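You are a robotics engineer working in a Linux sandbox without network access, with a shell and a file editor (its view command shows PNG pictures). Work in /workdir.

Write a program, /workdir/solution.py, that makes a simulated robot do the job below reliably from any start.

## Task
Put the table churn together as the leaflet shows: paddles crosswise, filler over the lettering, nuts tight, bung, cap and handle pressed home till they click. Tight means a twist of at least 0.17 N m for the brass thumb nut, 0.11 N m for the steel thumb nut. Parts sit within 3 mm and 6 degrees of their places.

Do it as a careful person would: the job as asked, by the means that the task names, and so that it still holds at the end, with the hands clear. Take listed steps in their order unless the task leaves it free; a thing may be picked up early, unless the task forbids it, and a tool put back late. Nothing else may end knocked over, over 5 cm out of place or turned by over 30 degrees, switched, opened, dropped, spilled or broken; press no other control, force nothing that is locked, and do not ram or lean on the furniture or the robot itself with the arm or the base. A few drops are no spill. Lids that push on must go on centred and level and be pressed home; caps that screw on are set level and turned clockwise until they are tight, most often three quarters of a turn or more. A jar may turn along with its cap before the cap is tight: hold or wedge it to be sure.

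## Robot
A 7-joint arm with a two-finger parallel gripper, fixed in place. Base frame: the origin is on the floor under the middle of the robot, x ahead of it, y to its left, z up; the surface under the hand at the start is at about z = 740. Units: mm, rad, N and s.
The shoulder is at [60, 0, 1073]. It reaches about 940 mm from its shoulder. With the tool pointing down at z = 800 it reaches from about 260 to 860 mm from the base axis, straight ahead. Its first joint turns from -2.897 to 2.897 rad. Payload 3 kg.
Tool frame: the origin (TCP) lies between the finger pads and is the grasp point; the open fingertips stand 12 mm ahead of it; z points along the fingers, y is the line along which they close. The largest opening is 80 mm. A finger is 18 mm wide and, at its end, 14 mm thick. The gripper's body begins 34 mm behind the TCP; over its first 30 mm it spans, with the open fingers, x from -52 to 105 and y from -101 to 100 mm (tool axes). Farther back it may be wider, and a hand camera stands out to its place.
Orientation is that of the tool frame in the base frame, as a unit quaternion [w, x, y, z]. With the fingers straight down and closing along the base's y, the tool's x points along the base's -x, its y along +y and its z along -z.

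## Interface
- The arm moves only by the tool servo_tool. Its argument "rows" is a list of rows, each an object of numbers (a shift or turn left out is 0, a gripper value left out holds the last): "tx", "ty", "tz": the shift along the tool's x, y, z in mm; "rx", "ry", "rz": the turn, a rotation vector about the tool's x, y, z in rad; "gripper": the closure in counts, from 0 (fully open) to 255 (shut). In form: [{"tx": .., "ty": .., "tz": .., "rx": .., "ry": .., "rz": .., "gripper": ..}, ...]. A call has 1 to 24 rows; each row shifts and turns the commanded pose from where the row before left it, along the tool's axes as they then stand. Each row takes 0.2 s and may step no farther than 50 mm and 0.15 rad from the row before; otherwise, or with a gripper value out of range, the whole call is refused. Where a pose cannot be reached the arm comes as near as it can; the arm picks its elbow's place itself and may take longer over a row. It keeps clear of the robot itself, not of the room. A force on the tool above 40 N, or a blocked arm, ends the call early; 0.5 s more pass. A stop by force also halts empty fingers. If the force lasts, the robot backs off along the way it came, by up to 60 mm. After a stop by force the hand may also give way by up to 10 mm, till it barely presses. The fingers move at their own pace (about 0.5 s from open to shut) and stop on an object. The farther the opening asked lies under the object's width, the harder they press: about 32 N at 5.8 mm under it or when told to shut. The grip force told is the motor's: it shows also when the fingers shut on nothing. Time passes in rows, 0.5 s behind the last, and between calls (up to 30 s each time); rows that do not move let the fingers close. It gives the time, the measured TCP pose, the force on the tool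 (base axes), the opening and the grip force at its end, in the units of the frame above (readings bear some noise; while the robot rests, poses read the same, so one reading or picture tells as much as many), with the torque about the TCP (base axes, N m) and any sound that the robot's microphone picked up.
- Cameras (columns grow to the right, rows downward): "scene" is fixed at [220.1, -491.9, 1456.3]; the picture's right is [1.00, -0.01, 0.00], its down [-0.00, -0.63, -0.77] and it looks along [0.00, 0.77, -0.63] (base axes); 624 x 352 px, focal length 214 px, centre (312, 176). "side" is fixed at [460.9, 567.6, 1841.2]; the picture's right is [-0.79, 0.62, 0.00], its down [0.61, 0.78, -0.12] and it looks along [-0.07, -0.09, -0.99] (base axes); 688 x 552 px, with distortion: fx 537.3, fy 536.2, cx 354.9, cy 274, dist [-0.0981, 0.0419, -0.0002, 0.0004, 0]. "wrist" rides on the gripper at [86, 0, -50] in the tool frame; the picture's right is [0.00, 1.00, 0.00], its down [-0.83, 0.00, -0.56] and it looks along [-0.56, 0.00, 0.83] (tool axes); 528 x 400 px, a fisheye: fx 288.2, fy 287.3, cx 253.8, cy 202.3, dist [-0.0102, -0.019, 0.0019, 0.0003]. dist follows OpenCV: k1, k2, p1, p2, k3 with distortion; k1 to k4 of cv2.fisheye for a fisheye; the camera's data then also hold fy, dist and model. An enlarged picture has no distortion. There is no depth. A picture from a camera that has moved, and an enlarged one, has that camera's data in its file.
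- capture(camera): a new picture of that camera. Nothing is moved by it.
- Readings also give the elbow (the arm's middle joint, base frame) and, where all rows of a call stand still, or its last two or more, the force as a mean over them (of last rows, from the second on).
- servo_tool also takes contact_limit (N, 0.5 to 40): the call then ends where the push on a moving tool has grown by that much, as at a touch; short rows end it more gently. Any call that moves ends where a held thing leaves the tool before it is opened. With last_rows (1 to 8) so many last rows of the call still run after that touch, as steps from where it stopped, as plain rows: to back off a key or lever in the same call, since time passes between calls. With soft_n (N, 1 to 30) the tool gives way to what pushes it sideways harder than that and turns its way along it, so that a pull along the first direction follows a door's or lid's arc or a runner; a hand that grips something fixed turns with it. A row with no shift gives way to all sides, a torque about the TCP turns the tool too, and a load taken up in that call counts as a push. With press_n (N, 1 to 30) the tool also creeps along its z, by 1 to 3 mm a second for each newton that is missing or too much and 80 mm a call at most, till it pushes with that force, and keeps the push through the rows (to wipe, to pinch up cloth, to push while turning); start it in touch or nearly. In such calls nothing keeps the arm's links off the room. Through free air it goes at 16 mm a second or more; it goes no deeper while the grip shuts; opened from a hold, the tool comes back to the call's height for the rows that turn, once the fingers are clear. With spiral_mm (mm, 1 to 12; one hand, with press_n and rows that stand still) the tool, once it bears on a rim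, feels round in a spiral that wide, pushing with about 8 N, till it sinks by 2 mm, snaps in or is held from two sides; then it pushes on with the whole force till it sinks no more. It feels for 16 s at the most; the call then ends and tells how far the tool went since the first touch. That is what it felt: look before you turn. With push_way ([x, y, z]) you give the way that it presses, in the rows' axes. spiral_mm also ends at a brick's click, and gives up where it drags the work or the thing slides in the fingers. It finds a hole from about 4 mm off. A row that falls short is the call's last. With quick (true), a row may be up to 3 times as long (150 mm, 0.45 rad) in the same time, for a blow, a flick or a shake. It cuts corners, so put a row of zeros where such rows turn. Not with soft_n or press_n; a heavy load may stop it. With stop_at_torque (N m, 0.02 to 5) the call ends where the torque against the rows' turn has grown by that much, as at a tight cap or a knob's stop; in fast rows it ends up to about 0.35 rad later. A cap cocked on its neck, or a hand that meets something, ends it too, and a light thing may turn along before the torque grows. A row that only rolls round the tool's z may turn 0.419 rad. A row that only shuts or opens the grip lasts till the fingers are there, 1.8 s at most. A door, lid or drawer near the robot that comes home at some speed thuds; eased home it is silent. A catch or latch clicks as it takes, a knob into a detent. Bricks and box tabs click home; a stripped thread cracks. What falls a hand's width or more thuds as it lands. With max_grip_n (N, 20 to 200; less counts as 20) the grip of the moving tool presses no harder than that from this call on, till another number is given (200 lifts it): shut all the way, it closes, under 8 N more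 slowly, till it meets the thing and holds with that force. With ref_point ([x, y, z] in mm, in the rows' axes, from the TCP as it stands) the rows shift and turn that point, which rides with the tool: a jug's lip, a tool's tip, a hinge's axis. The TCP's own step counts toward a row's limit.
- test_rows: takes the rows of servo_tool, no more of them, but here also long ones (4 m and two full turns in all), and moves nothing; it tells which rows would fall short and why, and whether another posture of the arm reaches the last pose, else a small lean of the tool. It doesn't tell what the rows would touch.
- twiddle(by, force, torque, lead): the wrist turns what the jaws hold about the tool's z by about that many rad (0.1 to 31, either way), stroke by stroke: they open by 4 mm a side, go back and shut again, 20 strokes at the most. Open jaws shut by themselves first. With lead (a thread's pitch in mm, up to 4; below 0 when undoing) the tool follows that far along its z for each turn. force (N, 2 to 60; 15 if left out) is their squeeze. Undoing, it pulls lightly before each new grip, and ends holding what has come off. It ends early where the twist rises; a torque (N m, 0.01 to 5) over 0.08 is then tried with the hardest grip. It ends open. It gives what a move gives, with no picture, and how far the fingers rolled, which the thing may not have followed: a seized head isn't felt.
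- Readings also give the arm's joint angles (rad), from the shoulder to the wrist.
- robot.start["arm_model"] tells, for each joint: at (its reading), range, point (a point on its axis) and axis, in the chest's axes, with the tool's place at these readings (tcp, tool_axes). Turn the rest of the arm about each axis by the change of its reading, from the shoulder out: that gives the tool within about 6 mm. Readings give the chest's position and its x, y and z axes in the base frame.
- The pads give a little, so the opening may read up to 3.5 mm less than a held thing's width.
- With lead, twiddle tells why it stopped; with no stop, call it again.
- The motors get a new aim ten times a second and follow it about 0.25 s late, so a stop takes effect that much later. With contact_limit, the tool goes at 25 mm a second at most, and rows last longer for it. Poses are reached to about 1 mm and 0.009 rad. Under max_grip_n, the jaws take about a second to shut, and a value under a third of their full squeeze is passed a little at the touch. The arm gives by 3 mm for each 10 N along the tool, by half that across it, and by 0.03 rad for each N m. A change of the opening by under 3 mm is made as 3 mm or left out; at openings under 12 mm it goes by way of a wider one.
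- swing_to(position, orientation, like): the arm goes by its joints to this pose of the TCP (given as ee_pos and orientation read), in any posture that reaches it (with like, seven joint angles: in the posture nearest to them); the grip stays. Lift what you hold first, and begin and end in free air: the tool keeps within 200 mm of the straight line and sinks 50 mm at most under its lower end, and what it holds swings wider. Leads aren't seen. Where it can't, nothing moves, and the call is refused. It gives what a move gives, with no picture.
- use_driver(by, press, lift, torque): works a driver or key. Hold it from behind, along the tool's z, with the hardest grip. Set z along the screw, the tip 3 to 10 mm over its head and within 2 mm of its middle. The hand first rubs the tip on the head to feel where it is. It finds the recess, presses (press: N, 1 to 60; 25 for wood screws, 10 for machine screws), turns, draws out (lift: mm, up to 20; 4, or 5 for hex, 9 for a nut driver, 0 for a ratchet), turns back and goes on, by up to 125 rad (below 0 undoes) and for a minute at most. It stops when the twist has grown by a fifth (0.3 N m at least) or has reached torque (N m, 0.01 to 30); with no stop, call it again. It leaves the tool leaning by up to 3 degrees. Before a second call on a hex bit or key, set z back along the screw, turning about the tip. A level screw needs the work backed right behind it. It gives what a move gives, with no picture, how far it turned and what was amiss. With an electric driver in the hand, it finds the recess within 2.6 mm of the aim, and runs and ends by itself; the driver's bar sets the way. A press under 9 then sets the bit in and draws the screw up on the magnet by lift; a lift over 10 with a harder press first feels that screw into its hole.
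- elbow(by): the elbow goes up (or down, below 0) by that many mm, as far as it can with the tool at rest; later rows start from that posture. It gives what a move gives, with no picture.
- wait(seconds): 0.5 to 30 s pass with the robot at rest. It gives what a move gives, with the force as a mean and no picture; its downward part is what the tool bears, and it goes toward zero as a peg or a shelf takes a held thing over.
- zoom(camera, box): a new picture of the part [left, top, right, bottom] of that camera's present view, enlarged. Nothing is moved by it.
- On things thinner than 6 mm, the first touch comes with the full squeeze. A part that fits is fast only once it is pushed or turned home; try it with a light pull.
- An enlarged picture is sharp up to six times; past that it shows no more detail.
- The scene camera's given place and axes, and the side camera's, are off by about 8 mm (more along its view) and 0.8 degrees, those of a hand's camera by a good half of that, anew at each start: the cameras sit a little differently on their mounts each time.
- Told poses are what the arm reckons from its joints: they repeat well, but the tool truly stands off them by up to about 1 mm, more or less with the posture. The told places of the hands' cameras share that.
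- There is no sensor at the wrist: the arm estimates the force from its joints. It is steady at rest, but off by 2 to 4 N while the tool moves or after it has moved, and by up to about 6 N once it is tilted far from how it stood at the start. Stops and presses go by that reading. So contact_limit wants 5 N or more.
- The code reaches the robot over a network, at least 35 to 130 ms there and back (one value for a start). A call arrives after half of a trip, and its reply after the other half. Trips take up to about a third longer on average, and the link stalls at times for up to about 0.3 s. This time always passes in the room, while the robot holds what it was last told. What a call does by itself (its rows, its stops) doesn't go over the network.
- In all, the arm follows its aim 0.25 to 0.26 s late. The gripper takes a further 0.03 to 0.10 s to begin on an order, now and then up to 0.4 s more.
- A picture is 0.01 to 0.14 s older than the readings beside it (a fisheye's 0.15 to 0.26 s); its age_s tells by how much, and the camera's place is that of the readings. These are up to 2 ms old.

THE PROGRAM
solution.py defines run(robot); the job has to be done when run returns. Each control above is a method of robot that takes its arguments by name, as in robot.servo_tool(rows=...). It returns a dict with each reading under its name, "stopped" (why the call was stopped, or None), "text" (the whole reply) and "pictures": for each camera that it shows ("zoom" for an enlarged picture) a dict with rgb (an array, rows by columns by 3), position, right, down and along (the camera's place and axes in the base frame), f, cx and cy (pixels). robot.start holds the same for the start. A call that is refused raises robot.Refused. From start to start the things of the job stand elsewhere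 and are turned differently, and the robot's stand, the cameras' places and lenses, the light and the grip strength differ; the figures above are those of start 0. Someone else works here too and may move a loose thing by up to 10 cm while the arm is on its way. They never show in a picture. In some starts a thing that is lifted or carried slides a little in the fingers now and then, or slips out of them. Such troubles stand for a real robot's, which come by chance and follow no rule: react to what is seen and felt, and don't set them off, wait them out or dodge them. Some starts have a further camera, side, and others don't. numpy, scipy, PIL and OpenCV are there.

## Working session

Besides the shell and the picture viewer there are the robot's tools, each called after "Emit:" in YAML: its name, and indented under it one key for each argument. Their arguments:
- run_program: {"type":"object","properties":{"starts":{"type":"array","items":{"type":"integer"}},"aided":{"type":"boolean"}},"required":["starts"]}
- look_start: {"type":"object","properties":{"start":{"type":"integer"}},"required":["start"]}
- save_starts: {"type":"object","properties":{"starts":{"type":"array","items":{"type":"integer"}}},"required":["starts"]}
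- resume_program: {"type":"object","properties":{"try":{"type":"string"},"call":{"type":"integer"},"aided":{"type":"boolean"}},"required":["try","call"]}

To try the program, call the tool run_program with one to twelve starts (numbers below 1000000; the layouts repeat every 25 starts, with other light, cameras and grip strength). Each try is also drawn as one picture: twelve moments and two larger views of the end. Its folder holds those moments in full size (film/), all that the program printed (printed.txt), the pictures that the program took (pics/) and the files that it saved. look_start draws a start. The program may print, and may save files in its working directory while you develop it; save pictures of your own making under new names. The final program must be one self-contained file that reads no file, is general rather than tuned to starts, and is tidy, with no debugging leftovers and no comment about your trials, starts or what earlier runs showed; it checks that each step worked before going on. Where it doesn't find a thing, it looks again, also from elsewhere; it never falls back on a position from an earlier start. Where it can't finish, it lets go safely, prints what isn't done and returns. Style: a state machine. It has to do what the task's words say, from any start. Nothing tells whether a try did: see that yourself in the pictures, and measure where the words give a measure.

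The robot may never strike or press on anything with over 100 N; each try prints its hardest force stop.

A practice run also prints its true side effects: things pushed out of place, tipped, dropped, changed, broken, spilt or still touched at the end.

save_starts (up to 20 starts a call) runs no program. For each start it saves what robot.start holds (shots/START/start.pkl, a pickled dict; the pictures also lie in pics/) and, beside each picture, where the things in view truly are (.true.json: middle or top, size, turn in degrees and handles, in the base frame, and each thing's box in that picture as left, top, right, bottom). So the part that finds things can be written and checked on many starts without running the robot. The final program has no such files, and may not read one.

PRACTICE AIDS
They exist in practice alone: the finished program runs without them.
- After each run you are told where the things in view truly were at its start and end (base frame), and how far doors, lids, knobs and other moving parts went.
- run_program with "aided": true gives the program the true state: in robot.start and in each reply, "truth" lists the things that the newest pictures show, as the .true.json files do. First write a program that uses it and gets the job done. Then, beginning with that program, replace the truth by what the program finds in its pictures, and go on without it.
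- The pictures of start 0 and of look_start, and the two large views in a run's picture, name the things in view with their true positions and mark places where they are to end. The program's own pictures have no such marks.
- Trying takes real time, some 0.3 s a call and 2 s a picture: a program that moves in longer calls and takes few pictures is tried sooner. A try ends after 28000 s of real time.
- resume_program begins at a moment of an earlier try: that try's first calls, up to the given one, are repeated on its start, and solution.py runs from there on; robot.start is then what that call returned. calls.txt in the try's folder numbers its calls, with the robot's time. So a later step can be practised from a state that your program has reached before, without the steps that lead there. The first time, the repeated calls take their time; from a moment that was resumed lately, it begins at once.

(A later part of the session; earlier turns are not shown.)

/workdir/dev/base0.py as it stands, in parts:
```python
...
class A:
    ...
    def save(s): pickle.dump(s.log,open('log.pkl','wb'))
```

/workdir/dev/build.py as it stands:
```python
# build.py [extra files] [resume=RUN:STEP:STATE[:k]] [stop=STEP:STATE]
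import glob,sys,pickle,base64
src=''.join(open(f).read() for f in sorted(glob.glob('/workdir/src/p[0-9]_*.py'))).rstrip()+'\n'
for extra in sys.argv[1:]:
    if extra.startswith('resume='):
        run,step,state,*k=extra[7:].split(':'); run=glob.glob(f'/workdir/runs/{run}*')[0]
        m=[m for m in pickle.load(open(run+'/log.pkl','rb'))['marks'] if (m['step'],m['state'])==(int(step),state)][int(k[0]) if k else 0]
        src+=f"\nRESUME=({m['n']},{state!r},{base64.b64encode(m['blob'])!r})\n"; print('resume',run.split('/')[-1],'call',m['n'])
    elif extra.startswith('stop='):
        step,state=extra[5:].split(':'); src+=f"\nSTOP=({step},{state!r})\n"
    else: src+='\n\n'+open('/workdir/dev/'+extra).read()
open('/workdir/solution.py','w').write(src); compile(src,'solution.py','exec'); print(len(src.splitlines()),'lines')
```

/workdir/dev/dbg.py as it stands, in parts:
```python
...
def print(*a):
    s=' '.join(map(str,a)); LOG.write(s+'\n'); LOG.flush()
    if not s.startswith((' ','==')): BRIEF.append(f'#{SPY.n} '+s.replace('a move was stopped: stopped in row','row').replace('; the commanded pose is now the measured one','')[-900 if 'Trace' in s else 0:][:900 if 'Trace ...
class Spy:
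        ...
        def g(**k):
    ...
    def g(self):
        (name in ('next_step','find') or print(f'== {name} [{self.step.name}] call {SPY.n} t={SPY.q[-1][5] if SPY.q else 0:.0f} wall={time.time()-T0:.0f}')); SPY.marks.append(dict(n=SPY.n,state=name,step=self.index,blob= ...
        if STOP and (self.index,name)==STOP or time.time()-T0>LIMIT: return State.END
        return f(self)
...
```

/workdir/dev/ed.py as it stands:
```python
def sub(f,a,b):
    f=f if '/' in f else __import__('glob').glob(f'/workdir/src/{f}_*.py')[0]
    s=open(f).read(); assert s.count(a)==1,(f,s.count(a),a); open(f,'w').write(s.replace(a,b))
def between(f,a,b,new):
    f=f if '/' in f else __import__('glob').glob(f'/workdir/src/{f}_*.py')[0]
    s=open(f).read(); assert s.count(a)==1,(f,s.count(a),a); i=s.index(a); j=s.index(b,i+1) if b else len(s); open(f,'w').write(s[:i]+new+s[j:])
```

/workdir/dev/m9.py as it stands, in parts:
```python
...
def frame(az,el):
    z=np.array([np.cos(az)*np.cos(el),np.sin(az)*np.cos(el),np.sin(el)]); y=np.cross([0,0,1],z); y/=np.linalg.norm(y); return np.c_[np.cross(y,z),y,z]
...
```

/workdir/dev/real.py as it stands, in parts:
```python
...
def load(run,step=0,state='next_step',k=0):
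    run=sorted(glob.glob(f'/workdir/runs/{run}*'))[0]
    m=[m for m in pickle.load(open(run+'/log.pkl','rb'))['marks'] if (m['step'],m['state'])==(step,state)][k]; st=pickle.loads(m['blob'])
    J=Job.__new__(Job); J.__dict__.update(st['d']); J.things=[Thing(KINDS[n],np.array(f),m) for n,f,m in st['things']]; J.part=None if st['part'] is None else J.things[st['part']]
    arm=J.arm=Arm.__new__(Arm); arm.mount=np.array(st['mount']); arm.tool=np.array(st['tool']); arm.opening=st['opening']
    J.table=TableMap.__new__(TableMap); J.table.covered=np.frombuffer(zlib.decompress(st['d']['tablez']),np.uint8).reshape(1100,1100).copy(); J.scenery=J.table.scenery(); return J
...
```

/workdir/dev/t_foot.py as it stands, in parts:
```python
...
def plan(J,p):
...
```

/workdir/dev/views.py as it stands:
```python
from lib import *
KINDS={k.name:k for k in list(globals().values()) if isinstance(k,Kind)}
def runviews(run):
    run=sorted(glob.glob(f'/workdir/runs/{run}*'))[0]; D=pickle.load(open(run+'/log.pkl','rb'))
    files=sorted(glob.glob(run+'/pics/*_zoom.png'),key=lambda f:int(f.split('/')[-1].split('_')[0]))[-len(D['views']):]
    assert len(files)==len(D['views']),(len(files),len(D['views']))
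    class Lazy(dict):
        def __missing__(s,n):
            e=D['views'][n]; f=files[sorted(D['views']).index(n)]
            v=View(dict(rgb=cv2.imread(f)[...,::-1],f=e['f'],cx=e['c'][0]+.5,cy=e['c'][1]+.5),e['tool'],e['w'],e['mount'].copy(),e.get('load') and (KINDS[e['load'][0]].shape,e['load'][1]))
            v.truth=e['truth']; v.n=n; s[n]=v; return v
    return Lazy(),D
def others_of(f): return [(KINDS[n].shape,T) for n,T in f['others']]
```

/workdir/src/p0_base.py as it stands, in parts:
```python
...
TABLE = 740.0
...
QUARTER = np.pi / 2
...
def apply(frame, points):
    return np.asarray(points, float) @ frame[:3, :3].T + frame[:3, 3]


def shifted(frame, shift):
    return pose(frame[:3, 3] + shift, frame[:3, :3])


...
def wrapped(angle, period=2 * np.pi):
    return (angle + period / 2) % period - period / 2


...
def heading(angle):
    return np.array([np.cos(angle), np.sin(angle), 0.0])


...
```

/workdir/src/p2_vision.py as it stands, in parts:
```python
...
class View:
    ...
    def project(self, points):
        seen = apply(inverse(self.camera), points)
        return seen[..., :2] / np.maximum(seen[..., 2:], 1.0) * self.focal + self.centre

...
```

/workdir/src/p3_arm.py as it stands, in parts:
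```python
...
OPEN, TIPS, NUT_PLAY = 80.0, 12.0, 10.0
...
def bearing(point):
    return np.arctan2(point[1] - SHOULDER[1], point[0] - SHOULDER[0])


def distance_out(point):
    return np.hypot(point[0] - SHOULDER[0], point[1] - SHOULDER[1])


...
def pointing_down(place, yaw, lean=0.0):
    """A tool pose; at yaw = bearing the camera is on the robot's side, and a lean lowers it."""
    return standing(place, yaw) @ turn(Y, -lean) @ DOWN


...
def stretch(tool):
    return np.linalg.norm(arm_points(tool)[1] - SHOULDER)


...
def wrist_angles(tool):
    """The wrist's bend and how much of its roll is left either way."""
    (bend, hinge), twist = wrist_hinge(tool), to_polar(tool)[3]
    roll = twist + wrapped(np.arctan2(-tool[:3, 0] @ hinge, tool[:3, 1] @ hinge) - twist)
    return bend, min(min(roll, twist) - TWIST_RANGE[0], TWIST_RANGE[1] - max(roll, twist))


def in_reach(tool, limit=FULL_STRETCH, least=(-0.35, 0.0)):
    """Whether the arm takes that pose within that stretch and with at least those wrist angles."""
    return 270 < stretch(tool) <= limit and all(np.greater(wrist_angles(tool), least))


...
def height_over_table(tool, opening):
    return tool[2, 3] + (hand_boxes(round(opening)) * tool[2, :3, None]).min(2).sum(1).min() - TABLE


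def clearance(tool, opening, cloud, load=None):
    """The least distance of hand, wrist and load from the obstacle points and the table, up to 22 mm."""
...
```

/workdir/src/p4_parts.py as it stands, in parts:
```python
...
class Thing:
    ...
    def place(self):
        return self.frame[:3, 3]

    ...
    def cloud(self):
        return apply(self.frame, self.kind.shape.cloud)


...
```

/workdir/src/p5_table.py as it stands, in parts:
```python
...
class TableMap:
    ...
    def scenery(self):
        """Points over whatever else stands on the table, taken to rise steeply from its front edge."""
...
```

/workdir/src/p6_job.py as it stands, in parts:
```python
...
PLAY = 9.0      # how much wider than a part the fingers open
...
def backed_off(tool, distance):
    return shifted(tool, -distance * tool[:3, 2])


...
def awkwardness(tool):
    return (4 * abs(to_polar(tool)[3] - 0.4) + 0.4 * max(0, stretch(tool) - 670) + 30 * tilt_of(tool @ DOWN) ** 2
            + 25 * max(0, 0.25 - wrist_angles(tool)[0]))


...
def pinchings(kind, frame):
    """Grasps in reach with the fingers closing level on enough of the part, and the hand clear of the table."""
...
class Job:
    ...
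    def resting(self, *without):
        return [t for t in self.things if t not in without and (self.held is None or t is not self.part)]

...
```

```bash
cd /workdir; grep -v "hardest press" runs/038_start57/log.txt | awk '/#1002/{f=1} f' | grep -v " wait \| swing_to \|servo_tool  \[0\]" | cut -c1-170 | head -40; echo; grep -v "hardest press" runs/038_start58/log.txt | awk '/steel nut: DROP/{f=1} f' | grep -v " wait \| swing_to \|servo_tool  \[0\]" | cut -c1-170 | head -24; echo;  grep -v "hardest press" runs/038_start67/log.txt | awk '/bung: DROP/{f=1} f' | grep -v " wait \| swing_to \|servo_tool  \[0\]" | cut -c1-170 | head -24; cat dev/t_foot.py
```

```text
   #1002 servo_tool  [158, 255] p=[435.8, 431.9, 898.9] F=[2.1, -1.0, 2.4] M=[-0.04, 0.43, 0.09] w=4.9  
steel nut: the nut is not between the fingers
== recover [steel nut] call 1002 t=2196 wall=2072
   #1004 servo_tool  [162] p=[435.8, 431.9, 898.9] F=[2.2, -0.9, 2.4] M=[-0.03, 0.42, 0.08] w=29.0  
== rework [steel nut] call 1005 t=2203 wall=2082
   fit#1008 lid 0.74 [478.15 450.29 839.48] yaw 113.5 tilt 0.0 (0.3s)
   fit#1011 steel nut 0.23 [435.67 432.86 879.69] yaw -21.5 tilt 2.5 (0.3s)
   check steel nut NONE
   fit#1015 steel nut 0.22 [434.82 429.82 882.02] yaw -21.5 tilt 3.7 (0.3s)
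   check steel nut NONE
   fit#1019 steel nut 0.25 [437.96 432.48 882.  ] yaw -21.5 tilt 1.0 (0.3s)
   check steel nut NONE
== survey [steel nut] call 1021 t=2235 wall=2105
   fit#1054 lid 0.74 [478.06 450.35 839.27] yaw 113.5 tilt 0.0 (0.3s)
   patch#1057 A=84 [407. 475.] ('crank wheel', 52) [ 0.01  0.01 -0.1 ] steel nut=0.28/t1.6 0.8s
   patch#1059 A=136 [396. 585.] ('steel thumb nut', 7) [ 0.08  0.05 -0.51] steel nut=0.66/t0.0 0.9s
== shift_churn [steel nut] call 1059 t=2308 wall=2160
   fit#1062 lid 0.68 [478.36 450.27 839.46] yaw 113.5 tilt 0.0 (0.3s)
steel nut: there is no way to take the part and mount it
== recover [steel nut] call 1062 t=2318 wall=2295
   #1064 servo_tool  [1] p=[453.3, 433.1, 999.2] F=[2.2, -1.4, 3.9] M=[-0.25, 0.25, 0.07] w=79.6  
== survey [steel nut] call 1065 t=2352 wall=2312
   fit#1098 lid 0.68 [478.1  450.37 839.29] yaw 113.5 tilt 0.0 (0.3s)
   patch#1102 A=180 [528. 508.] ('filler bung', 46) [ 0.05  0.06 -0.74] steel nut=0.30/t1.5 0.8s
   patch#1104 A=176 [404. 591.] ('steel thumb nut', 8) [ 0.07  0.05 -0.41] steel nut=0.67/t0.0 0.8s
== shift_churn [steel nut] call 1104 t=2425 wall=2363
   fit#1108 lid 0.75 [478.12 450.53 839.54] yaw 113.4 tilt 0.0 (0.3s)
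steel nut: there is no way to take the part and mount it
== recover [steel nut] call 1108 t=2437 wall=2492
   #1110 servo_tool  [1] p=[499.8, 430.5, 999.1] F=[1.0, 1.4, 4.0] M=[-0.2, 0.02, 0.2] w=79.6  
== survey [steel nut] call 1111 t=2471 wall=2508
   fit#1142 lid 0.69 [478.13 450.48 839.34] yaw 113.4 tilt 0.0 (0.3s)
   confirm#1145 steel nut 0.17 [523. 508. 750.] tilt 89
   patch#1145 A=84 [526. 508.] ('filler bung', 45) [ 0.05  0.08 -0.79] steel nut=0.37/t1.6 0.8s
   patch#1151 A=180 [406. 592.] ('steel thumb nut', 9) [ 0.07  0.04 -0.45] steel nut=0.66/t0.0 0.8s
== shift_churn [steel nut] call 1151 t=2544 wall=2559
   fit#1155 lid 0.72 [478.2  450.54 839.33] yaw 113.5 tilt 0.0 (0.3s)
steel nut: there is no way to take the part and mount it
== recover [steel nut] call 1155 t=2555 wall=2688
   #1157 servo_tool  [1] p=[504.9, 438.0, 999.4] F=[1.3, 1.8, 2.7] M=[0.01, 0.06, 0.19] w=79.6  

steel nut: DROP
== recover [steel nut] call 779 t=1768 wall=1698
   #781 servo_tool  [1] p=[641.9, 311.5, 895.5] F=[0.3, 0.9, -0.5] M=[0.13, 0.1, -0.06] w=79.8  
== survey [steel nut] call 782 t=1774 wall=1702
   fit#811 lid 0.65 [518.56 535.69 840.  ] yaw 52.9 tilt 0.0 (0.3s)
   confirm#817 steel nut 0.48 [831. 451. 751.] tilt 90
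   patch#814 A=988 [607. 755.] ('brass thumb nut', 162) [ 0.35  0.06 -1.27] steel nut=0.29/t1.5 0.9s
   patch#817 A=2108 [852. 453.] ('steel thumb nut', 20) [ 0.03  0.05 -0.67] steel nut=0.45/t1.5 1.0s
== shift_churn [steel nut] call 820 t=1844 wall=1754
   fit#823 lid 0.72 [518.29 535.46 840.15] yaw 52.9 tilt 0.0 (0.3s)
steel nut: there is no way to take the part and mount it
== recover [steel nut] call 823 t=1849 wall=1760
   #825 servo_tool  [1] p=[502.1, 529.2, 1000.4] F=[0.0, 0.0, 1.2] M=[0.15, -0.02, -0.11] w=79.8  
== survey [steel nut] call 826 t=1856 wall=1764
   fit#857 lid 0.71 [518.57 535.22 839.8 ] yaw 52.9 tilt 0.0 (0.3s)
   confirm#864 steel nut 0.35 [832. 452. 750.] tilt 91
   patch#861 A=1112 [611. 753.] ('brass thumb nut', 161) [ 0.61  0.08 -1.15] steel nut=0.24/t1.6 0.9s
   patch#864 A=1596 [852. 450.] ('steel thumb nut', 20) [ 0.03  0.04 -0.66] steel nut=0.53/t1.6 0.9s
steel nut: not found: steel nut
== recover [steel nut] call 867 t=1933 wall=1818
   #869 servo_tool  [1] p=[669.7, 498.4, 935.5] F=[-0.8, 0.2, 0.1] M=[0.1, -0.1, -0.01] w=79.8  
== survey [steel nut] call 870 t=1939 wall=1821
   fit#899 lid 0.69 [518.43 535.62 840.08] yaw 52.9 tilt 0.0 (0.3s)
   patch#903 A=2740 [619. 750.] ('brass thumb nut', 161) [ 0.57  0.09 -1.13] steel nut=0.26/t1.5 0.9s

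bung: DROP
== recover [bung] call 551 t=1313 wall=1296
== survey [bung] call 554 t=1318 wall=1299
   fit#585 lid 0.73 [591.98 379.3  839.71] yaw -39.0 tilt 0.0 (0.2s)
   patch#588 A=252 [583. 619.] ('spindle holder', 45) [ 0.01  0.   -0.03] bung=0.11/t1.0 0.5s
   confirm#591 bung 0.33 [633. 701. 755.] tilt 54
   patch#591 A=1092 [620. 707.] ('spindle holder', 128) [ 0.11  0.14 -0.09] bung=0.44/t1.0 0.6s
   patch#597 A=636 [814. 452.] ('filler bung', 7) [ 0.18  0.31 -0.14] bung=0.68/t1.6 0.5s
   patch#600 A=876 [893. 416.] ('filler bung', 85) [ 0.05  0.05 -0.1 ] bung=0.23/t0.9 0.5s
== shift_churn [bung] call 600 t=1401 wall=1355
   fit#603 lid 0.74 [592.04 379.06 839.83] yaw -39.0 tilt 0.0 (0.2s)
bung: there is no way to take the part and mount it
== recover [bung] call 603 t=1406 wall=1362
== survey [bung] call 606 t=1414 wall=1366
   fit#639 lid 0.68 [592.1  379.17 839.9 ] yaw -39.0 tilt 0.0 (0.2s)
   confirm#642 bung 0.28 [627. 695. 754.] tilt 55
   patch#642 A=1368 [619. 705.] ('spindle holder', 126) [-0.05  0.17 -0.36] bung=0.37/t1.0 0.6s
   patch#649 A=656 [813. 454.] ('filler bung', 7) [ 0.16  0.3  -0.12] bung=0.72/t1.6 0.6s
   patch#652 A=920 [892. 416.] ('filler bung', 84) [ 0.04  0.05 -0.1 ] bung=0.25/t1.5 0.6s
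== shift_churn [bung] call 652 t=1498 wall=1422
   fit#655 lid 0.73 [592.12 379.06 839.86] yaw -39.0 tilt 0.0 (0.2s)
bung: there is no way to take the part and mount it
== recover [bung] call 655 t=1505 wall=1430
== survey [bung] call 658 t=1513 wall=1434
from real import *
from views import runviews, others_of
def plan(J,p):
    out=[]; t=time.time()
    for k in range(5):
        g=J.direct_grasp(p.frame)
        if g: out.append(f'ok {tilt_of(g.tool@DOWN):.1f}'); break
        r=J.plan_restaging()
        if not r:
            try: g,sh=J.plan_shift()
            except Trouble: out.append('FAIL'); break
            carry(J.churn(),pose(sh)); out.append(f'shift {sh[:2].round()}'); continue
        g,F=r; tool=F@inverse(p.frame)@g.tool; ln=lambda t:np.degrees(np.arcsin(-t[2,0])).round()
        out.append(f'w{g.width} {ln(g.tool):.0f}>{ln(tool):.0f} t{tilt_of(F):.2f}'); p.frame=settled(p.kind,F)
    return out,f'{time.time()-t:.0f}s'
if __name__=='__main__':
  for k in range(3):
    J=load('036_start42',8,'shift_churn',k); J.held=None; p=J.part; print(p.frame[:3,3].round(),p.frame[:3,2].round(2),plan(J,p),flush=True)
  J=load('036_start42',8,'shift_churn',1); J.held=None; p=J.part; F0=p.frame.copy()
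  im=picture(J); c=np.int32(J.table.cells(p.place)); x,y=c[0]-400,1099-c[1]; save('../pics/m.png',[cv2.resize(im[y-100:y+100,x-100:x+100],None,fx=4,fy=4,interpolation=cv2.INTER_NEAREST)],1)
  mid=standing(apply(F0,p.kind.shape.middle),0)
  for a in around(8):
    p.frame=mid@turn(Z,a)@inverse(mid)@F0; print(round(a,2),plan(J,p),flush=True)
```

```bash
cd /workdir/dev; cat > t_f3.py <<'E'
from real import *
from views import runviews
ims=[]
for run,step,n in (('038_start57',11,1059),('038_start58',11,817),('038_start67',7,597)):
    J=load(run,step,'shift_churn',-1 if '57' in run else 0); J.held=None; p=J.part; V,D=runviews(run)
    print(run,p.place.round(),p.frame[:3,2].round(2),round(distance_out(p.place)),'bearing',heading(bearing(p.place)).round(2))
    G=list(pinchings(p.kind,p.frame)); cloud=J.cloud(p)
    c=[(round(clearance(g.tool,g.width+PLAY,cloud),1),round(clearance(g.tool,g.width+PLAY,np.vstack([t.cloud for t in J.resting(p)])),1),g.width,round(np.degrees(np.arcsin(-g.tool[2,0]))),g.tool[:3,2].round(2)) for g in G]
    print(len(G),sorted(c,key=lambda x:-x[0])[:5]); d=np.linalg.norm(J.scenery-apply(p.frame,p.kind.shape.middle),axis=1); print('nearest scenery',d.min().round(1))
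    v=V[n]; im=np.uint8(v.image).copy()
    for q in J.scenery[d<90]: cv2.circle(im,tuple(np.int32(v.project(q*(1,1,0)+TABLE*Z))),2,(255,0,0),-1)
    ims.append(im)
save('../pics/m.png',ims,3,480)
E
python3 t_f3.py
```

```text
038_start57 [397. 592. 740.] [-0.  0.  1.] 681 bearing [0.49 0.87 0.  ]
512 [(np.float64(0.0), np.float64(0.0), 20.3, -46, array([-0.72,  0.  , -0.7 ])), (np.float64(0.0), np.float64(0.0), 20.3, -41, array([-0.66,  0.  , -0.75])), (np.float64(0.0), np.float64(0.0), 20.3, -37, array([-0.6,  0. , -0.8])), (np.float64(0.0), np.float64(0.0), 20.3, -32, array([-0.53,  0.  , -0.85])), (np.float64(0.0), np.float64(0.0), 20.3, -28, array([-0.46,  0.  , -0.89]))]
nearest scenery 106.7
038_start58 [827. 455. 751.] [ 0.7  -0.72 -0.  ] 892 bearing [0.86 0.51 0.  ]
0 []
nearest scenery 21.9
038_start67 [810. 467. 755.] [ 0.71 -0.7  -0.03] 884 bearing [0.85 0.53 0.  ]
0 []
nearest scenery 20.9
```

View /workdir/pics/m.png

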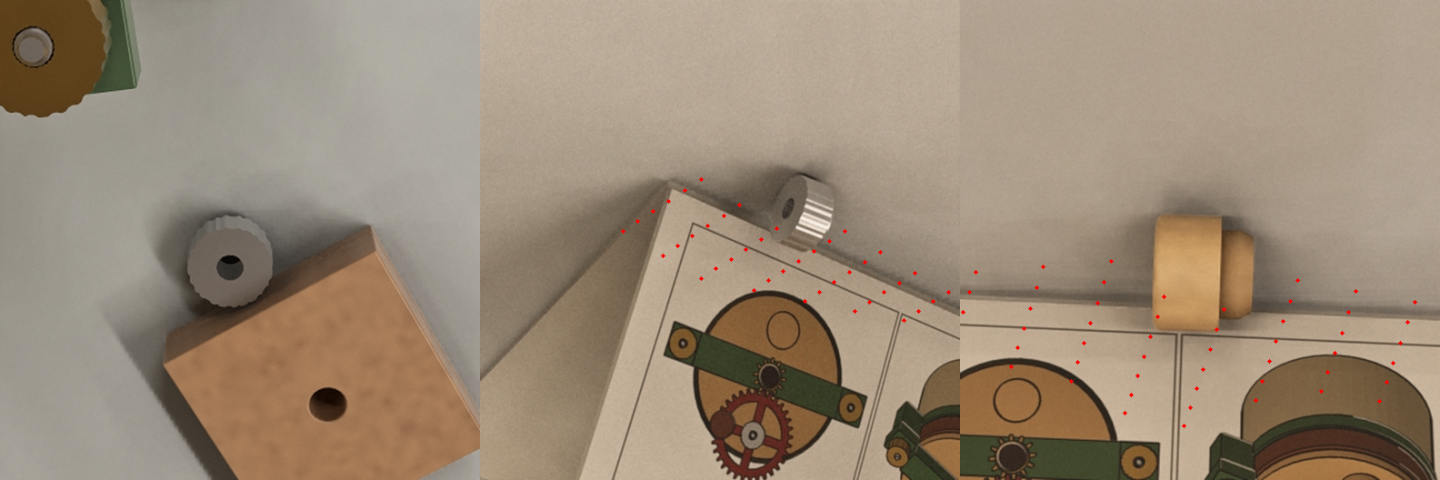

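```bash
cd /workdir/dev; python3 - <<'E'
from ed import *
between('p6','''            centred = backed_off(pointing_down(face.mean(0), yaw, lean), 3)''','''                tool = shifted(centred, aside * heading(yaw))''','''            shoulder = TABLE + floor + TIPS * np.cos(lean) + 9 * abs(np.sin(lean))
            for short in (3,) if upright else (3, 6, 9):
                centred = backed_off(pointing_down(face.mean(0), yaw, lean), short)
                centred[2, 3] += max(0, 2.1 - height_over_table(centred, OPEN), floor and 3 + shoulder - centred[2, 3])
                if in_reach(centred):
                    break
            else:
                continue
            cost = awkwardness(centred) + 2 * short
            for aside in (0, -3, 3, -6, 6) if not upright else (0, -5, 5) if abs(lean) < 0.2 else (0,):
''')
E
sed -n '/^def pinchings/,/^def righted/p' ../src/p6_job.py; cat > t_f4.py <<'E'
from t_foot import *
for run,step,k in (('038_start57',11,-1),('038_start58',11,0),('038_start67',7,0),('038_start67',7,1),('038_start67',7,2)):
    J=load(run,step,'shift_churn',k); J.held=None; p=J.part
    G=list(pinchings(p.kind,p.frame)); cloud=J.cloud(p)
    c=[(float(round(clearance(g.tool,g.width+PLAY,cloud),1)),g.width,round(np.degrees(np.arcsin(-g.tool[2,0])))) for g in G]
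    print(run,len(G),sorted(c,key=lambda x:-x[0])[:5]); print(plan(J,p),flush=True)
E
python3 t_f4.py
```

```text
def pinchings(kind, frame):
    """Grasps in reach with the fingers closing level on enough of the part, and the hand clear of the table."""
    upright = tilt_of(frame) < UPRIGHT
    for pinch in kind.pinches:
        face = apply(frame, pinch.points())
        across = np.cross(Z, frame[:3, 2]) if pinch.axis is None else frame[:3, :3] @ pinch.axis
        if abs(across[2]) > 0.72:
            continue
        play, floor = (spaced(-pinch.play, pinch.play, 0.17), pinch.floor) if upright else ([0], 0)
        yaws = [np.arctan2(across[1], across[0]) + side * QUARTER + a for side in (-1, 1) for a in play]
        for yaw, lean in product(around(36) if np.linalg.norm(across) < 0.2 else yaws, spaced(-0.96, 0.96, 0.08)):
            shoulder = TABLE + floor + TIPS * np.cos(lean) + 9 * abs(np.sin(lean))
            for short in (3,) if upright else (3, 6, 9):
                centred = backed_off(pointing_down(face.mean(0), yaw, lean), short)
                centred[2, 3] += max(0, 2.1 - height_over_table(centred, OPEN), floor and 3 + shoulder - centred[2, 3])
                if in_reach(centred):
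                    break
            else:
                continue
            cost = awkwardness(centred) + 2 * short
            for aside in (0, -3, 3, -6, 6) if not upright else (0, -5, 5) if abs(lean) < 0.2 else (0,):
                tool = shifted(centred, aside * heading(yaw))
                x, _, z = apply(inverse(tool), face).T
                on_pads = face[(abs(x) < 8.5) & (abs(z - 3) < 8)]
                if len(on_pads) and (hold := np.linalg.norm(np.ptp(on_pads, axis=0))) > 4.5:
                    yield Grasp(tool, pinch.width, cost + 5 * max(0, 10 - hold) + abs(aside))


def righted(kind, frame, closing):
038_start57 826 [(2.6, 20.3, 0), (2.1, 20.3, 5), (1.5, 20.3, 9), (1.3, 20.3, 0), (0.0, 20.3, -46)]
(['w20.3 0>0 t0.00', 'ok 0.0'], '2s')
038_start58 0 []
(['FAIL'], '4s')
038_start67 0 []
(['FAIL'], '7s')
038_start67 0 []
(['FAIL'], '7s')
038_start67 0 []
(['FAIL'], '7s')
```

```bash
cd /workdir/dev; cat > t_f5.py <<'E'
from t_foot import *
for run,step,k in (('038_start58',11,0),('038_start67',7,0)):
    J=load(run,step,'shift_churn',k); p=J.part; m=apply(p.frame,p.kind.shape.middle); print(m,distance_out(m))
    a=p.frame[:3,2]
    for side in (-1,1):
      yaw=np.arctan2(a[1],a[0])+side*QUARTER
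      for lean in (-.96,-.8,-.64,.64,.8,.96):
        t=backed_off(pointing_down(m,yaw,lean),9)
        if stretch(t)<760: print(round(wrapped(yaw-bearing(m)),2),lean,round(stretch(t),1),np.round(wrist_angles(t),2),round(height_over_table(t,OPEN),1),round(clearance(t,p.kind.shape.high[2]+PLAY,J.cloud(p)),1))
E
python3 t_f5.py
```

```text
[831.17820877 450.88611497 751.12704153] 893.3163596180848
-2.9 -0.96 722.7 [ 0.04 -1.11] -0.5 0.5
-2.9 -0.8 720.0 [ 0.24 -0.46] 2.6 3.6
-2.9 -0.64 725.2 [ 0.44 -0.13] 3.3 4.3
0.24 0.64 725.2 [0.44 2.24] -1.7 -0.7
0.24 0.8 720.0 [0.24 2.25] -18.7 -17.7
0.24 0.96 722.7 [0.04 2.03] -37.0 -36.0
[818.14886404 459.1560879  754.6670425 ] 886.3486972425142
-2.89 -0.96 715.2 [-0.05 -1.15] 3.0 0.0
-2.89 -0.8 712.5 [ 0.13 -0.81] 6.1 0.0
-2.89 -0.64 717.7 [ 0.39 -0.19] 6.9 0.0
0.25 0.64 717.7 [0.39 2.25] 1.8 0.0
0.25 0.8 712.5 [0.13 2.25] -15.1 -14.1
0.25 0.96 715.2 [-0.05  1.99] -33.4 -32.4
```

```bash
cd /workdir/dev; python3 - <<'E'
from ed import *
between('p6','''            shoulder = TABLE + floor + TIPS * np.cos(lean) + 9 * abs(np.sin(lean))''','''            for aside in (0, -3, 3''','''            centred = backed_off(pointing_down(face.mean(0), yaw, lean), 3)
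            shoulder = TABLE + floor + TIPS * np.cos(lean) + 9 * abs(np.sin(lean))
            centred[2, 3] += max(0, 2.1 - height_over_table(centred, OPEN), floor and 3 + shoulder - centred[2, 3])
            if not in_reach(centred):
                continue
            cost = awkwardness(centred)
''')
E
python3 t_f4.py | head -2; sed -i 's/SETS=\[.*\]$/SETS=[(0,)]/' drop.py; head -2 drop.py; python3 build.py dbg.py drop.py stop=1:find
```

```text
038_start57 826 [(2.6, 20.3, 0), (2.1, 20.3, 5), (1.5, 20.3, 9), (1.3, 20.3, 0), (0.0, 20.3, -46)]
(['w20.3 0>0 t0.00', 'ok 0.0'], '2s')
# ---- practice only: lets each part fall once, to exercise the recovery
_pick=Job.pick; DROPPED=set(); LIMIT=9000; SETS=[(0,)]
2297 lines
Traceback (most recent call last):
  File "/workdir/dev/t_f4.py", line 6, in <module>
    print(run,len(G),sorted(c,key=lambda x:-x[0])[:5]); print(plan(J,p),flush=True)
                                                        ~~~~~^^^^^^^^^^^^^^^^^^^^^^
BrokenPipeError: [Errno 32] Broken pipe
Exception ignored on flushing sys.stdout:
BrokenPipeError: [Errno 32] Broken pipe
```

Emit:
run_program:
  starts: [51,53,55,61,62,63]
  aided: true

```text
start 51: the program ran to its end; ended at 2601 s after 826 calls; force stops 0; side effects: none; picture: runs/039_start51/film.png
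truly, at the start (base frame, mm): churn crock middle [502.0, 382.0, 804.0], turned -32.0 degrees; churn spindle middle [498.0, 596.0, 821.0], turned -32.0 degrees; churn paddle middle [292.0, 585.0, 752.0], turned 34.0 degrees; churn paddle middle [350.0, 318.0, 752.0], turned 100.0 degrees; paddle collar middle [191.0, 568.0, 747.0], turned 80.0 degrees; churn lid middle [872.0, 172.0, 767.0], turned -152.0 degrees; churn pinion middle [436.0, 621.0, 750.0], turned 62.0 degrees; crank wheel middle [687.0, 322.0, 760.0], turned 88.0 degrees; brass thumb nut middle [460.0, 265.0, 747.0], turned -47.0 degrees; brass thumb nut middle [609.0, 447.0, 747.0], turned 171.0 degrees; spindle cap middle [356.0, 526.0, 748.0], turned 166.0 degrees; steel thumb nut middle [553.0, 145.0, 746.0], turned -19.0 degrees; crank handle middle [602.0, 118.0, 750.0], turned 130.0 degrees; filler bung middle [656.0, 466.0, 752.0], turned 141.0 degrees
truly, at the end (base frame, mm): churn crock middle [502.0, 382.0, 804.0], turned -32.0 degrees; churn spindle middle [509.0, 601.0, 764.0], turned -15.0 degrees; churn paddle middle [292.0, 585.0, 752.0], turned 34.0 degrees; churn paddle middle [350.0, 318.0, 752.0], turned 100.0 degrees; paddle collar middle [191.0, 568.0, 747.0], turned 80.0 degrees; churn lid middle [872.0, 172.0, 767.0], turned -152.0 degrees; churn pinion middle [436.0, 621.0, 750.0], turned 62.0 degrees; crank wheel middle [687.0, 322.0, 760.0], turned 88.0 degrees; brass thumb nut middle [460.0, 265.0, 747.0], turned -47.0 degrees; brass thumb nut middle [609.0, 447.0, 747.0], turned 171.0 degrees; spindle cap middle [356.0, 526.0, 748.0], turned 166.0 degrees; steel thumb nut middle [553.0, 145.0, 746.0], turned -19.0 degrees; crank handle middle [602.0, 118.0,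 750.0], turned 130.0 degrees; filler bung middle [656.0, 466.0, 752.0], turned 141.0 degrees; spindle holder middle [502.0, 597.0, 749.0], turned -44.0 degrees; table churn leaflet middle [757.0, 584.0, 873.0], turned -43.0 degrees
#378 spindle: there is no way to take the part and mount it
#461 spindle: there is no way to take the part and mount it
#533 spindle: there is no way to take the part and mount it
#599 spindle: there is no way to take the part and mount it
#672 spindle: there is no way to take the part and mount it
#746 spindle: there is no way to take the part and mount it
#817 spindle: there is no way to take the part and mount it
#826 Not done: spindle, first paddle, collar, second paddle, lid, first brass nut, second brass nut, bung, pinion,  wall=2920 rss=339

start 53: the program ran to its end; ended at 347 s after 165 calls; force stops 0; side effects: none; picture: runs/039_start53/film.png
truly, at the start (base frame, mm): churn crock middle [479.0, 274.0, 804.0], turned 3.0 degrees; churn spindle middle [402.0, 563.0, 821.0], turned -25.0 degrees; churn paddle middle [183.0, 595.0, 752.0], turned 123.0 degrees; churn paddle middle [387.0, 730.0, 752.0], turned 148.0 degrees; paddle collar middle [618.0, 387.0, 747.0], turned -94.0 degrees; churn lid middle [742.0, 234.0, 767.0], turned 37.0 degrees; churn pinion middle [366.0, 475.0, 750.0], turned -68.0 degrees; crank wheel middle [684.0, 18.0, 760.0], turned -72.0 degrees; brass thumb nut middle [659.0, 435.0, 747.0], turned -21.0 degrees; brass thumb nut middle [214.0, 328.0, 747.0], turned -101.0 degrees; spindle cap middle [481.0, 491.0, 748.0], turned -129.0 degrees; steel thumb nut middle [613.0, 153.0, 746.0], turned -75.0 degrees; crank handle middle [593.0, 65.0, 750.0], turned 64.0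 degrees; filler bung middle [411.0, 437.0, 752.0], turned -57.0 degrees; spindle holder middle [405.0, 566.0, 749.0], turned -40.0 degrees
truly, at the end (base frame, mm): churn crock middle [479.0, 274.0, 804.0], turned 3.0 degrees; churn spindle middle [479.0, 279.0, 824.0], turned 3.0 degrees; churn paddle middle [183.0, 595.0, 752.0], turned 123.0 degrees; churn paddle middle [387.0, 730.0, 752.0], turned 148.0 degrees; paddle collar middle [618.0, 387.0, 747.0], turned -94.0 degrees; churn lid middle [742.0, 234.0, 767.0], turned 37.0 degrees; churn pinion middle [366.0, 475.0, 750.0], turned -68.0 degrees; crank wheel middle [684.0, 18.0, 760.0], turned -72.0 degrees; brass thumb nut middle [659.0, 435.0, 747.0], turned -21.0 degrees; brass thumb nut middle [214.0, 328.0, 747.0], turned -101.0 degrees; spindle cap middle [481.0, 491.0, 748.0], turned -129.0 degrees; steel thumb nut middle [613.0, 153.0, 746.0], turned -75.0 degrees; crank handle middle [593.0, 65.0, 750.0], turned 64.0 degrees; filler bung middle [411.0, 437.0, 752.0], turned -57.0 degrees; spindle holder middle [406.0, 566.0, 749.0], turned -40.0 degrees; table churn leaflet middle [700.0, 588.0, 873.0], turned -43.0 degrees
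#95 spindle: DROP wall=386 rss=342

start 55: the program ran to its end; ended at 551 s after 224 calls; force stops 0; side effects: none; picture: runs/039_start55/film.png
truly, at the start (base frame, mm): churn crock middle [630.0, 351.0, 804.0], turned -57.0 degrees; churn spindle middle [388.0, 484.0, 821.0], turned -30.0 degrees; churn paddle middle [511.0, 545.0, 752.0], turned 76.0 degrees; churn paddle middle [483.0, 247.0, 752.0], turned 170.0 degrees; paddle collar middle [393.0, 370.0, 747.0], turned 111.0 degrees; churn lid middle [893.0, 106.0, 767.0], turned 106.0 degrees; churn pinion middle [245.0, 510.0, 750.0], turned 69.0 degrees; crank wheel middle [594.0, 148.0, 760.0], turned -43.0 degrees; brass thumb nut middle [706.0, 461.0, 747.0], turned 160.0 degrees; brass thumb nut middle [870.0, -83.0, 747.0], turned 147.0 degrees; spindle cap middle [510.0, 410.0, 748.0], turned -121.0 degrees; steel thumb nut middle [794.0, 6.0, 746.0], turned 85.0 degrees; crank handle middle [700.0, -15.0, 750.0], turned 152.0 degrees; filler bung middle [321.0, 464.0, 752.0], turned 175.0 degrees
truly, at the end (base frame, mm): churn crock middle [630.0, 351.0, 804.0], turned -57.0 degrees; churn spindle middle [627.0, 350.0, 824.0], turned -142.0 degrees; churn paddle middle [511.0, 545.0, 752.0], turned 76.0 degrees; churn paddle middle [483.0, 247.0, 752.0], turned 170.0 degrees; paddle collar middle [393.0, 370.0, 747.0], turned 111.0 degrees; churn lid middle [893.0, 106.0, 767.0], turned 106.0 degrees; churn pinion middle [245.0, 510.0, 750.0], turned 69.0 degrees; crank wheel middle [594.0, 148.0, 760.0], turned -43.0 degrees; brass thumb nut middle [706.0, 461.0, 747.0], turned 160.0 degrees; brass thumb nut middle [870.0, -83.0, 747.0], turned 147.0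 degrees; spindle cap middle [510.0, 410.0, 748.0], turned -121.0 degrees; steel thumb nut middle [794.0, 6.0, 746.0], turned 85.0 degrees; crank handle middle [700.0, -15.0, 750.0], turned 152.0 degrees; filler bung middle [321.0, 464.0, 752.0], turned 175.0 degrees; table churn leaflet middle [844.0, 535.0, 873.0], turned -40.0 degrees; spindle holder middle [391.0, 486.0, 749.0], turned -45.0 degrees
#102 spindle: DROP wall=624 rss=347

start 61: the program ran to its end; ended at 2242 s after 800 calls; force stops 0; side effects: none; picture: runs/039_start61/film.png
truly, at the start (base frame, mm): churn crock middle [538.0, 426.0, 804.0], turned -96.0 degrees; churn spindle middle [412.0, 549.0, 821.0], turned -45.0 degrees; churn paddle middle [370.0, 669.0, 752.0], turned -125.0 degrees; churn paddle middle [197.0, 632.0, 752.0], turned 82.0 degrees; paddle collar middle [291.0, 706.0, 747.0], turned 151.0 degrees; churn lid middle [743.0, 307.0, 767.0], turned -90.0 degrees; churn pinion middle [487.0, 659.0, 750.0], turned -110.0 degrees; crank wheel middle [385.0, 328.0, 760.0], turned 20.0 degrees; brass thumb nut middle [288.0, 361.0, 747.0], turned -25.0 degrees; brass thumb nut middle [641.0, 132.0, 747.0], turned -152.0 degrees; spindle cap middle [307.0, 592.0, 748.0], turned 109.0 degrees; steel thumb nut middle [746.0, 80.0, 746.0], turned -147.0 degrees; crank handle middle [487.0, 236.0, 750.0], turned -138.0 degrees; filler bung middle [331.0, 475.0, 752.0], turned 79.0 degrees
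truly, at the end (base frame, mm): churn crock middle [600.0, 331.0, 804.0], turned -97.0 degrees; churn spindle middle [425.0, 540.0, 764.0], turned -162.0 degrees; churn paddle middle [370.0, 669.0, 752.0], turned -125.0 degrees; churn paddle middle [197.0, 632.0, 752.0], turned 82.0 degrees; paddle collar middle [291.0, 706.0, 747.0], turned 151.0 degrees; churn lid middle [743.0, 307.0, 767.0], turned -90.0 degrees; churn pinion middle [487.0, 659.0, 750.0], turned -110.0 degrees; crank wheel middle [385.0, 328.0, 760.0], turned 20.0 degrees; brass thumb nut middle [288.0, 361.0, 747.0], turned -25.0 degrees; brass thumb nut middle [641.0, 132.0, 747.0], turned -152.0 degrees; spindle cap middle [307.0, 592.0, 748.0], turned 109.0 degrees; steel thumb nut middle [746.0, 80.0, 746.0], turned -147.0 degrees; crank handle middle [487.0, 236.0, 750.0], turned -138.0 degrees; filler bung middle [331.0, 475.0, 752.0], turned 79.0 degrees; spindle holder middle [416.0, 551.0, 749.0], turned -60.0 degrees; table churn leaflet middle [678.0, 695.0, 873.0], turned -46.0 degrees
#397 spindle: there is no place to look from
#464 spindle: there is no place to look from
#528 spindle: there is no place to look from
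#593 spindle: there is no place to look from
#654 spindle: there is no place to look from
#720 spindle: there is no place to look from
#791 spindle: there is no place to look from
#800 Not done: spindle, first paddle, collar, second paddle, lid, first brass nut, second brass nut, bung, pinion,  wall=2408 rss=349

start 62: the program ran to its end; ended at 326 s after 156 calls; force stops 0; side effects: none; picture: runs/039_start62/film.png
truly, at the start (base frame, mm): churn crock middle [634.0, 393.0, 804.0], turned 48.0 degrees; churn spindle middle [484.0, 561.0, 821.0], turned -4.0 degrees; churn paddle middle [332.0, 512.0, 752.0], turned 140.0 degrees; churn paddle middle [349.0, 623.0, 752.0], turned 114.0 degrees; paddle collar middle [133.0, 578.0, 747.0], turned 84.0 degrees; churn lid middle [757.0, 272.0, 767.0], turned -149.0 degrees; churn pinion middle [430.0, 344.0, 750.0], turned 139.0 degrees; crank wheel middle [599.0, 162.0, 760.0], turned -131.0 degrees; brass thumb nut middle [452.0, 420.0, 747.0], turned 4.0 degrees; brass thumb nut middle [572.0, 263.0, 747.0], turned 31.0 degrees; spindle cap middle [341.0, 419.0, 748.0], turned 150.0 degrees; steel thumb nut middle [928.0, 120.0, 746.0], turned 86.0 degrees; crank handle middle [658.0, 51.0, 750.0], turned -80.0 degrees; filler bung middle [550.0, 515.0, 752.0], turned -178.0 degrees
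truly, at the end (base frame, mm): churn crock middle [634.0, 393.0, 804.0], turned 48.0 degrees; churn spindle middle [634.0, 392.0, 824.0], turned -42.0 degrees; churn paddle middle [332.0, 512.0, 752.0], turned 140.0 degrees; churn paddle middle [349.0, 623.0, 752.0], turned 114.0 degrees; paddle collar middle [133.0, 578.0, 747.0], turned 84.0 degrees; churn lid middle [757.0, 272.0, 767.0], turned -149.0 degrees; churn pinion middle [430.0, 344.0, 750.0], turned 139.0 degrees; crank wheel middle [599.0, 162.0, 760.0], turned -131.0 degrees; brass thumb nut middle [452.0, 420.0, 747.0], turned 4.0 degrees; brass thumb nut middle [572.0, 263.0, 747.0], turned 31.0 degrees; spindle cap middle [341.0, 419.0, 748.0], turned 150.0 degrees; steel thumb nut middle [928.0, 120.0, 746.0], turned 86.0 degrees; crank handle middle [658.0, 51.0, 750.0], turned -80.0 degrees; filler bung middle [550.0, 515.0, 752.0], turned -178.0 degrees; table churn leaflet middle [774.0, 586.0, 873.0], turned -40.0 degrees; spindle holder middle [485.0, 565.0, 749.0], turned -19.0 degrees
#87 spindle: DROP wall=366 rss=337

start 63: the program ran to its end; ended at 2750 s after 899 calls; force stops 0; side effects: none; picture: runs/039_start63/film.png
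truly, at the start (base frame, mm): churn crock middle [397.0, 524.0, 804.0], turned -45.0 degrees; churn spindle middle [455.0, 637.0, 821.0], turned 4.0 degrees; churn paddle middle [128.0, 702.0, 752.0], turned -91.0 degrees; churn paddle middle [269.0, 766.0, 752.0], turned 128.0 degrees; paddle collar middle [321.0, 625.0, 747.0], turned -22.0 degrees; churn lid middle [633.0, 303.0, 767.0], turned -138.0 degrees; churn pinion middle [222.0, 640.0, 750.0], turned -19.0 degrees; crank wheel middle [626.0, 464.0, 760.0], turned -137.0 degrees; brass thumb nut middle [499.0, 554.0, 747.0], turned 32.0 degrees; brass thumb nut middle [290.0, 378.0, 747.0], turned 73.0 degrees; spindle cap middle [251.0, 549.0, 748.0], turned 42.0 degrees; steel thumb nut middle [448.0, 336.0, 746.0], turned -19.0 degrees; crank handle middle [799.0, 249.0, 750.0], turned 91.0 degrees; filler bung middle [331.0, 453.0, 752.0], turned 48.0 degrees; spindle holder middle [456.0, 641.0, 749.0], turned -11.0 degrees
truly, at the end (base frame, mm): churn crock middle [397.0, 524.0, 804.0], turned -45.0 degrees; churn spindle middle [683.0, 129.0, 747.0], turned 118.0 degrees; churn paddle middle [128.0, 702.0, 752.0], turned -91.0 degrees; churn paddle middle [269.0, 766.0, 752.0], turned 128.0 degrees; paddle collar middle [321.0, 625.0, 747.0], turned -22.0 degrees; churn lid middle [633.0, 303.0, 767.0], turned -138.0 degrees; churn pinion middle [222.0, 640.0, 750.0], turned -19.0 degrees; crank wheel middle [626.0, 464.0, 760.0], turned -137.0 degrees; brass thumb nut middle [499.0, 554.0, 747.0], turned 32.0 degrees; brass thumb nut middle [290.0, 378.0, 747.0], turned 73.0 degrees; spindle cap middle [251.0, 549.0, 748.0], turned 42.0 degrees; crank handle middle [799.0, 249.0, 750.0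], turned 91.0 degrees; filler bung middle [331.0, 453.0, 752.0], turned 48.0 degrees; table churn leaflet middle [568.0, 792.0, 873.0], turned -47.0 degrees; spindle holder middle [457.0, 645.0, 749.0], turned -25.0 degrees; dairy pitcher middle [325.0, 1097.0, 820.0], turned 105.0 degrees
#422 spindle: not found: spindle
#499 spindle: not found: spindle
#577 spindle: not found: spindle
#658 spindle: not found: spindle
#731 spindle: not found: spindle
#808 spindle: not found: spindle
#890 spindle: not found: spindle
#899 Not done: spindle, first paddle, collar, second paddle, lid, first brass nut, second brass nut, bung, pinion,  wall=2845 rss=359
```

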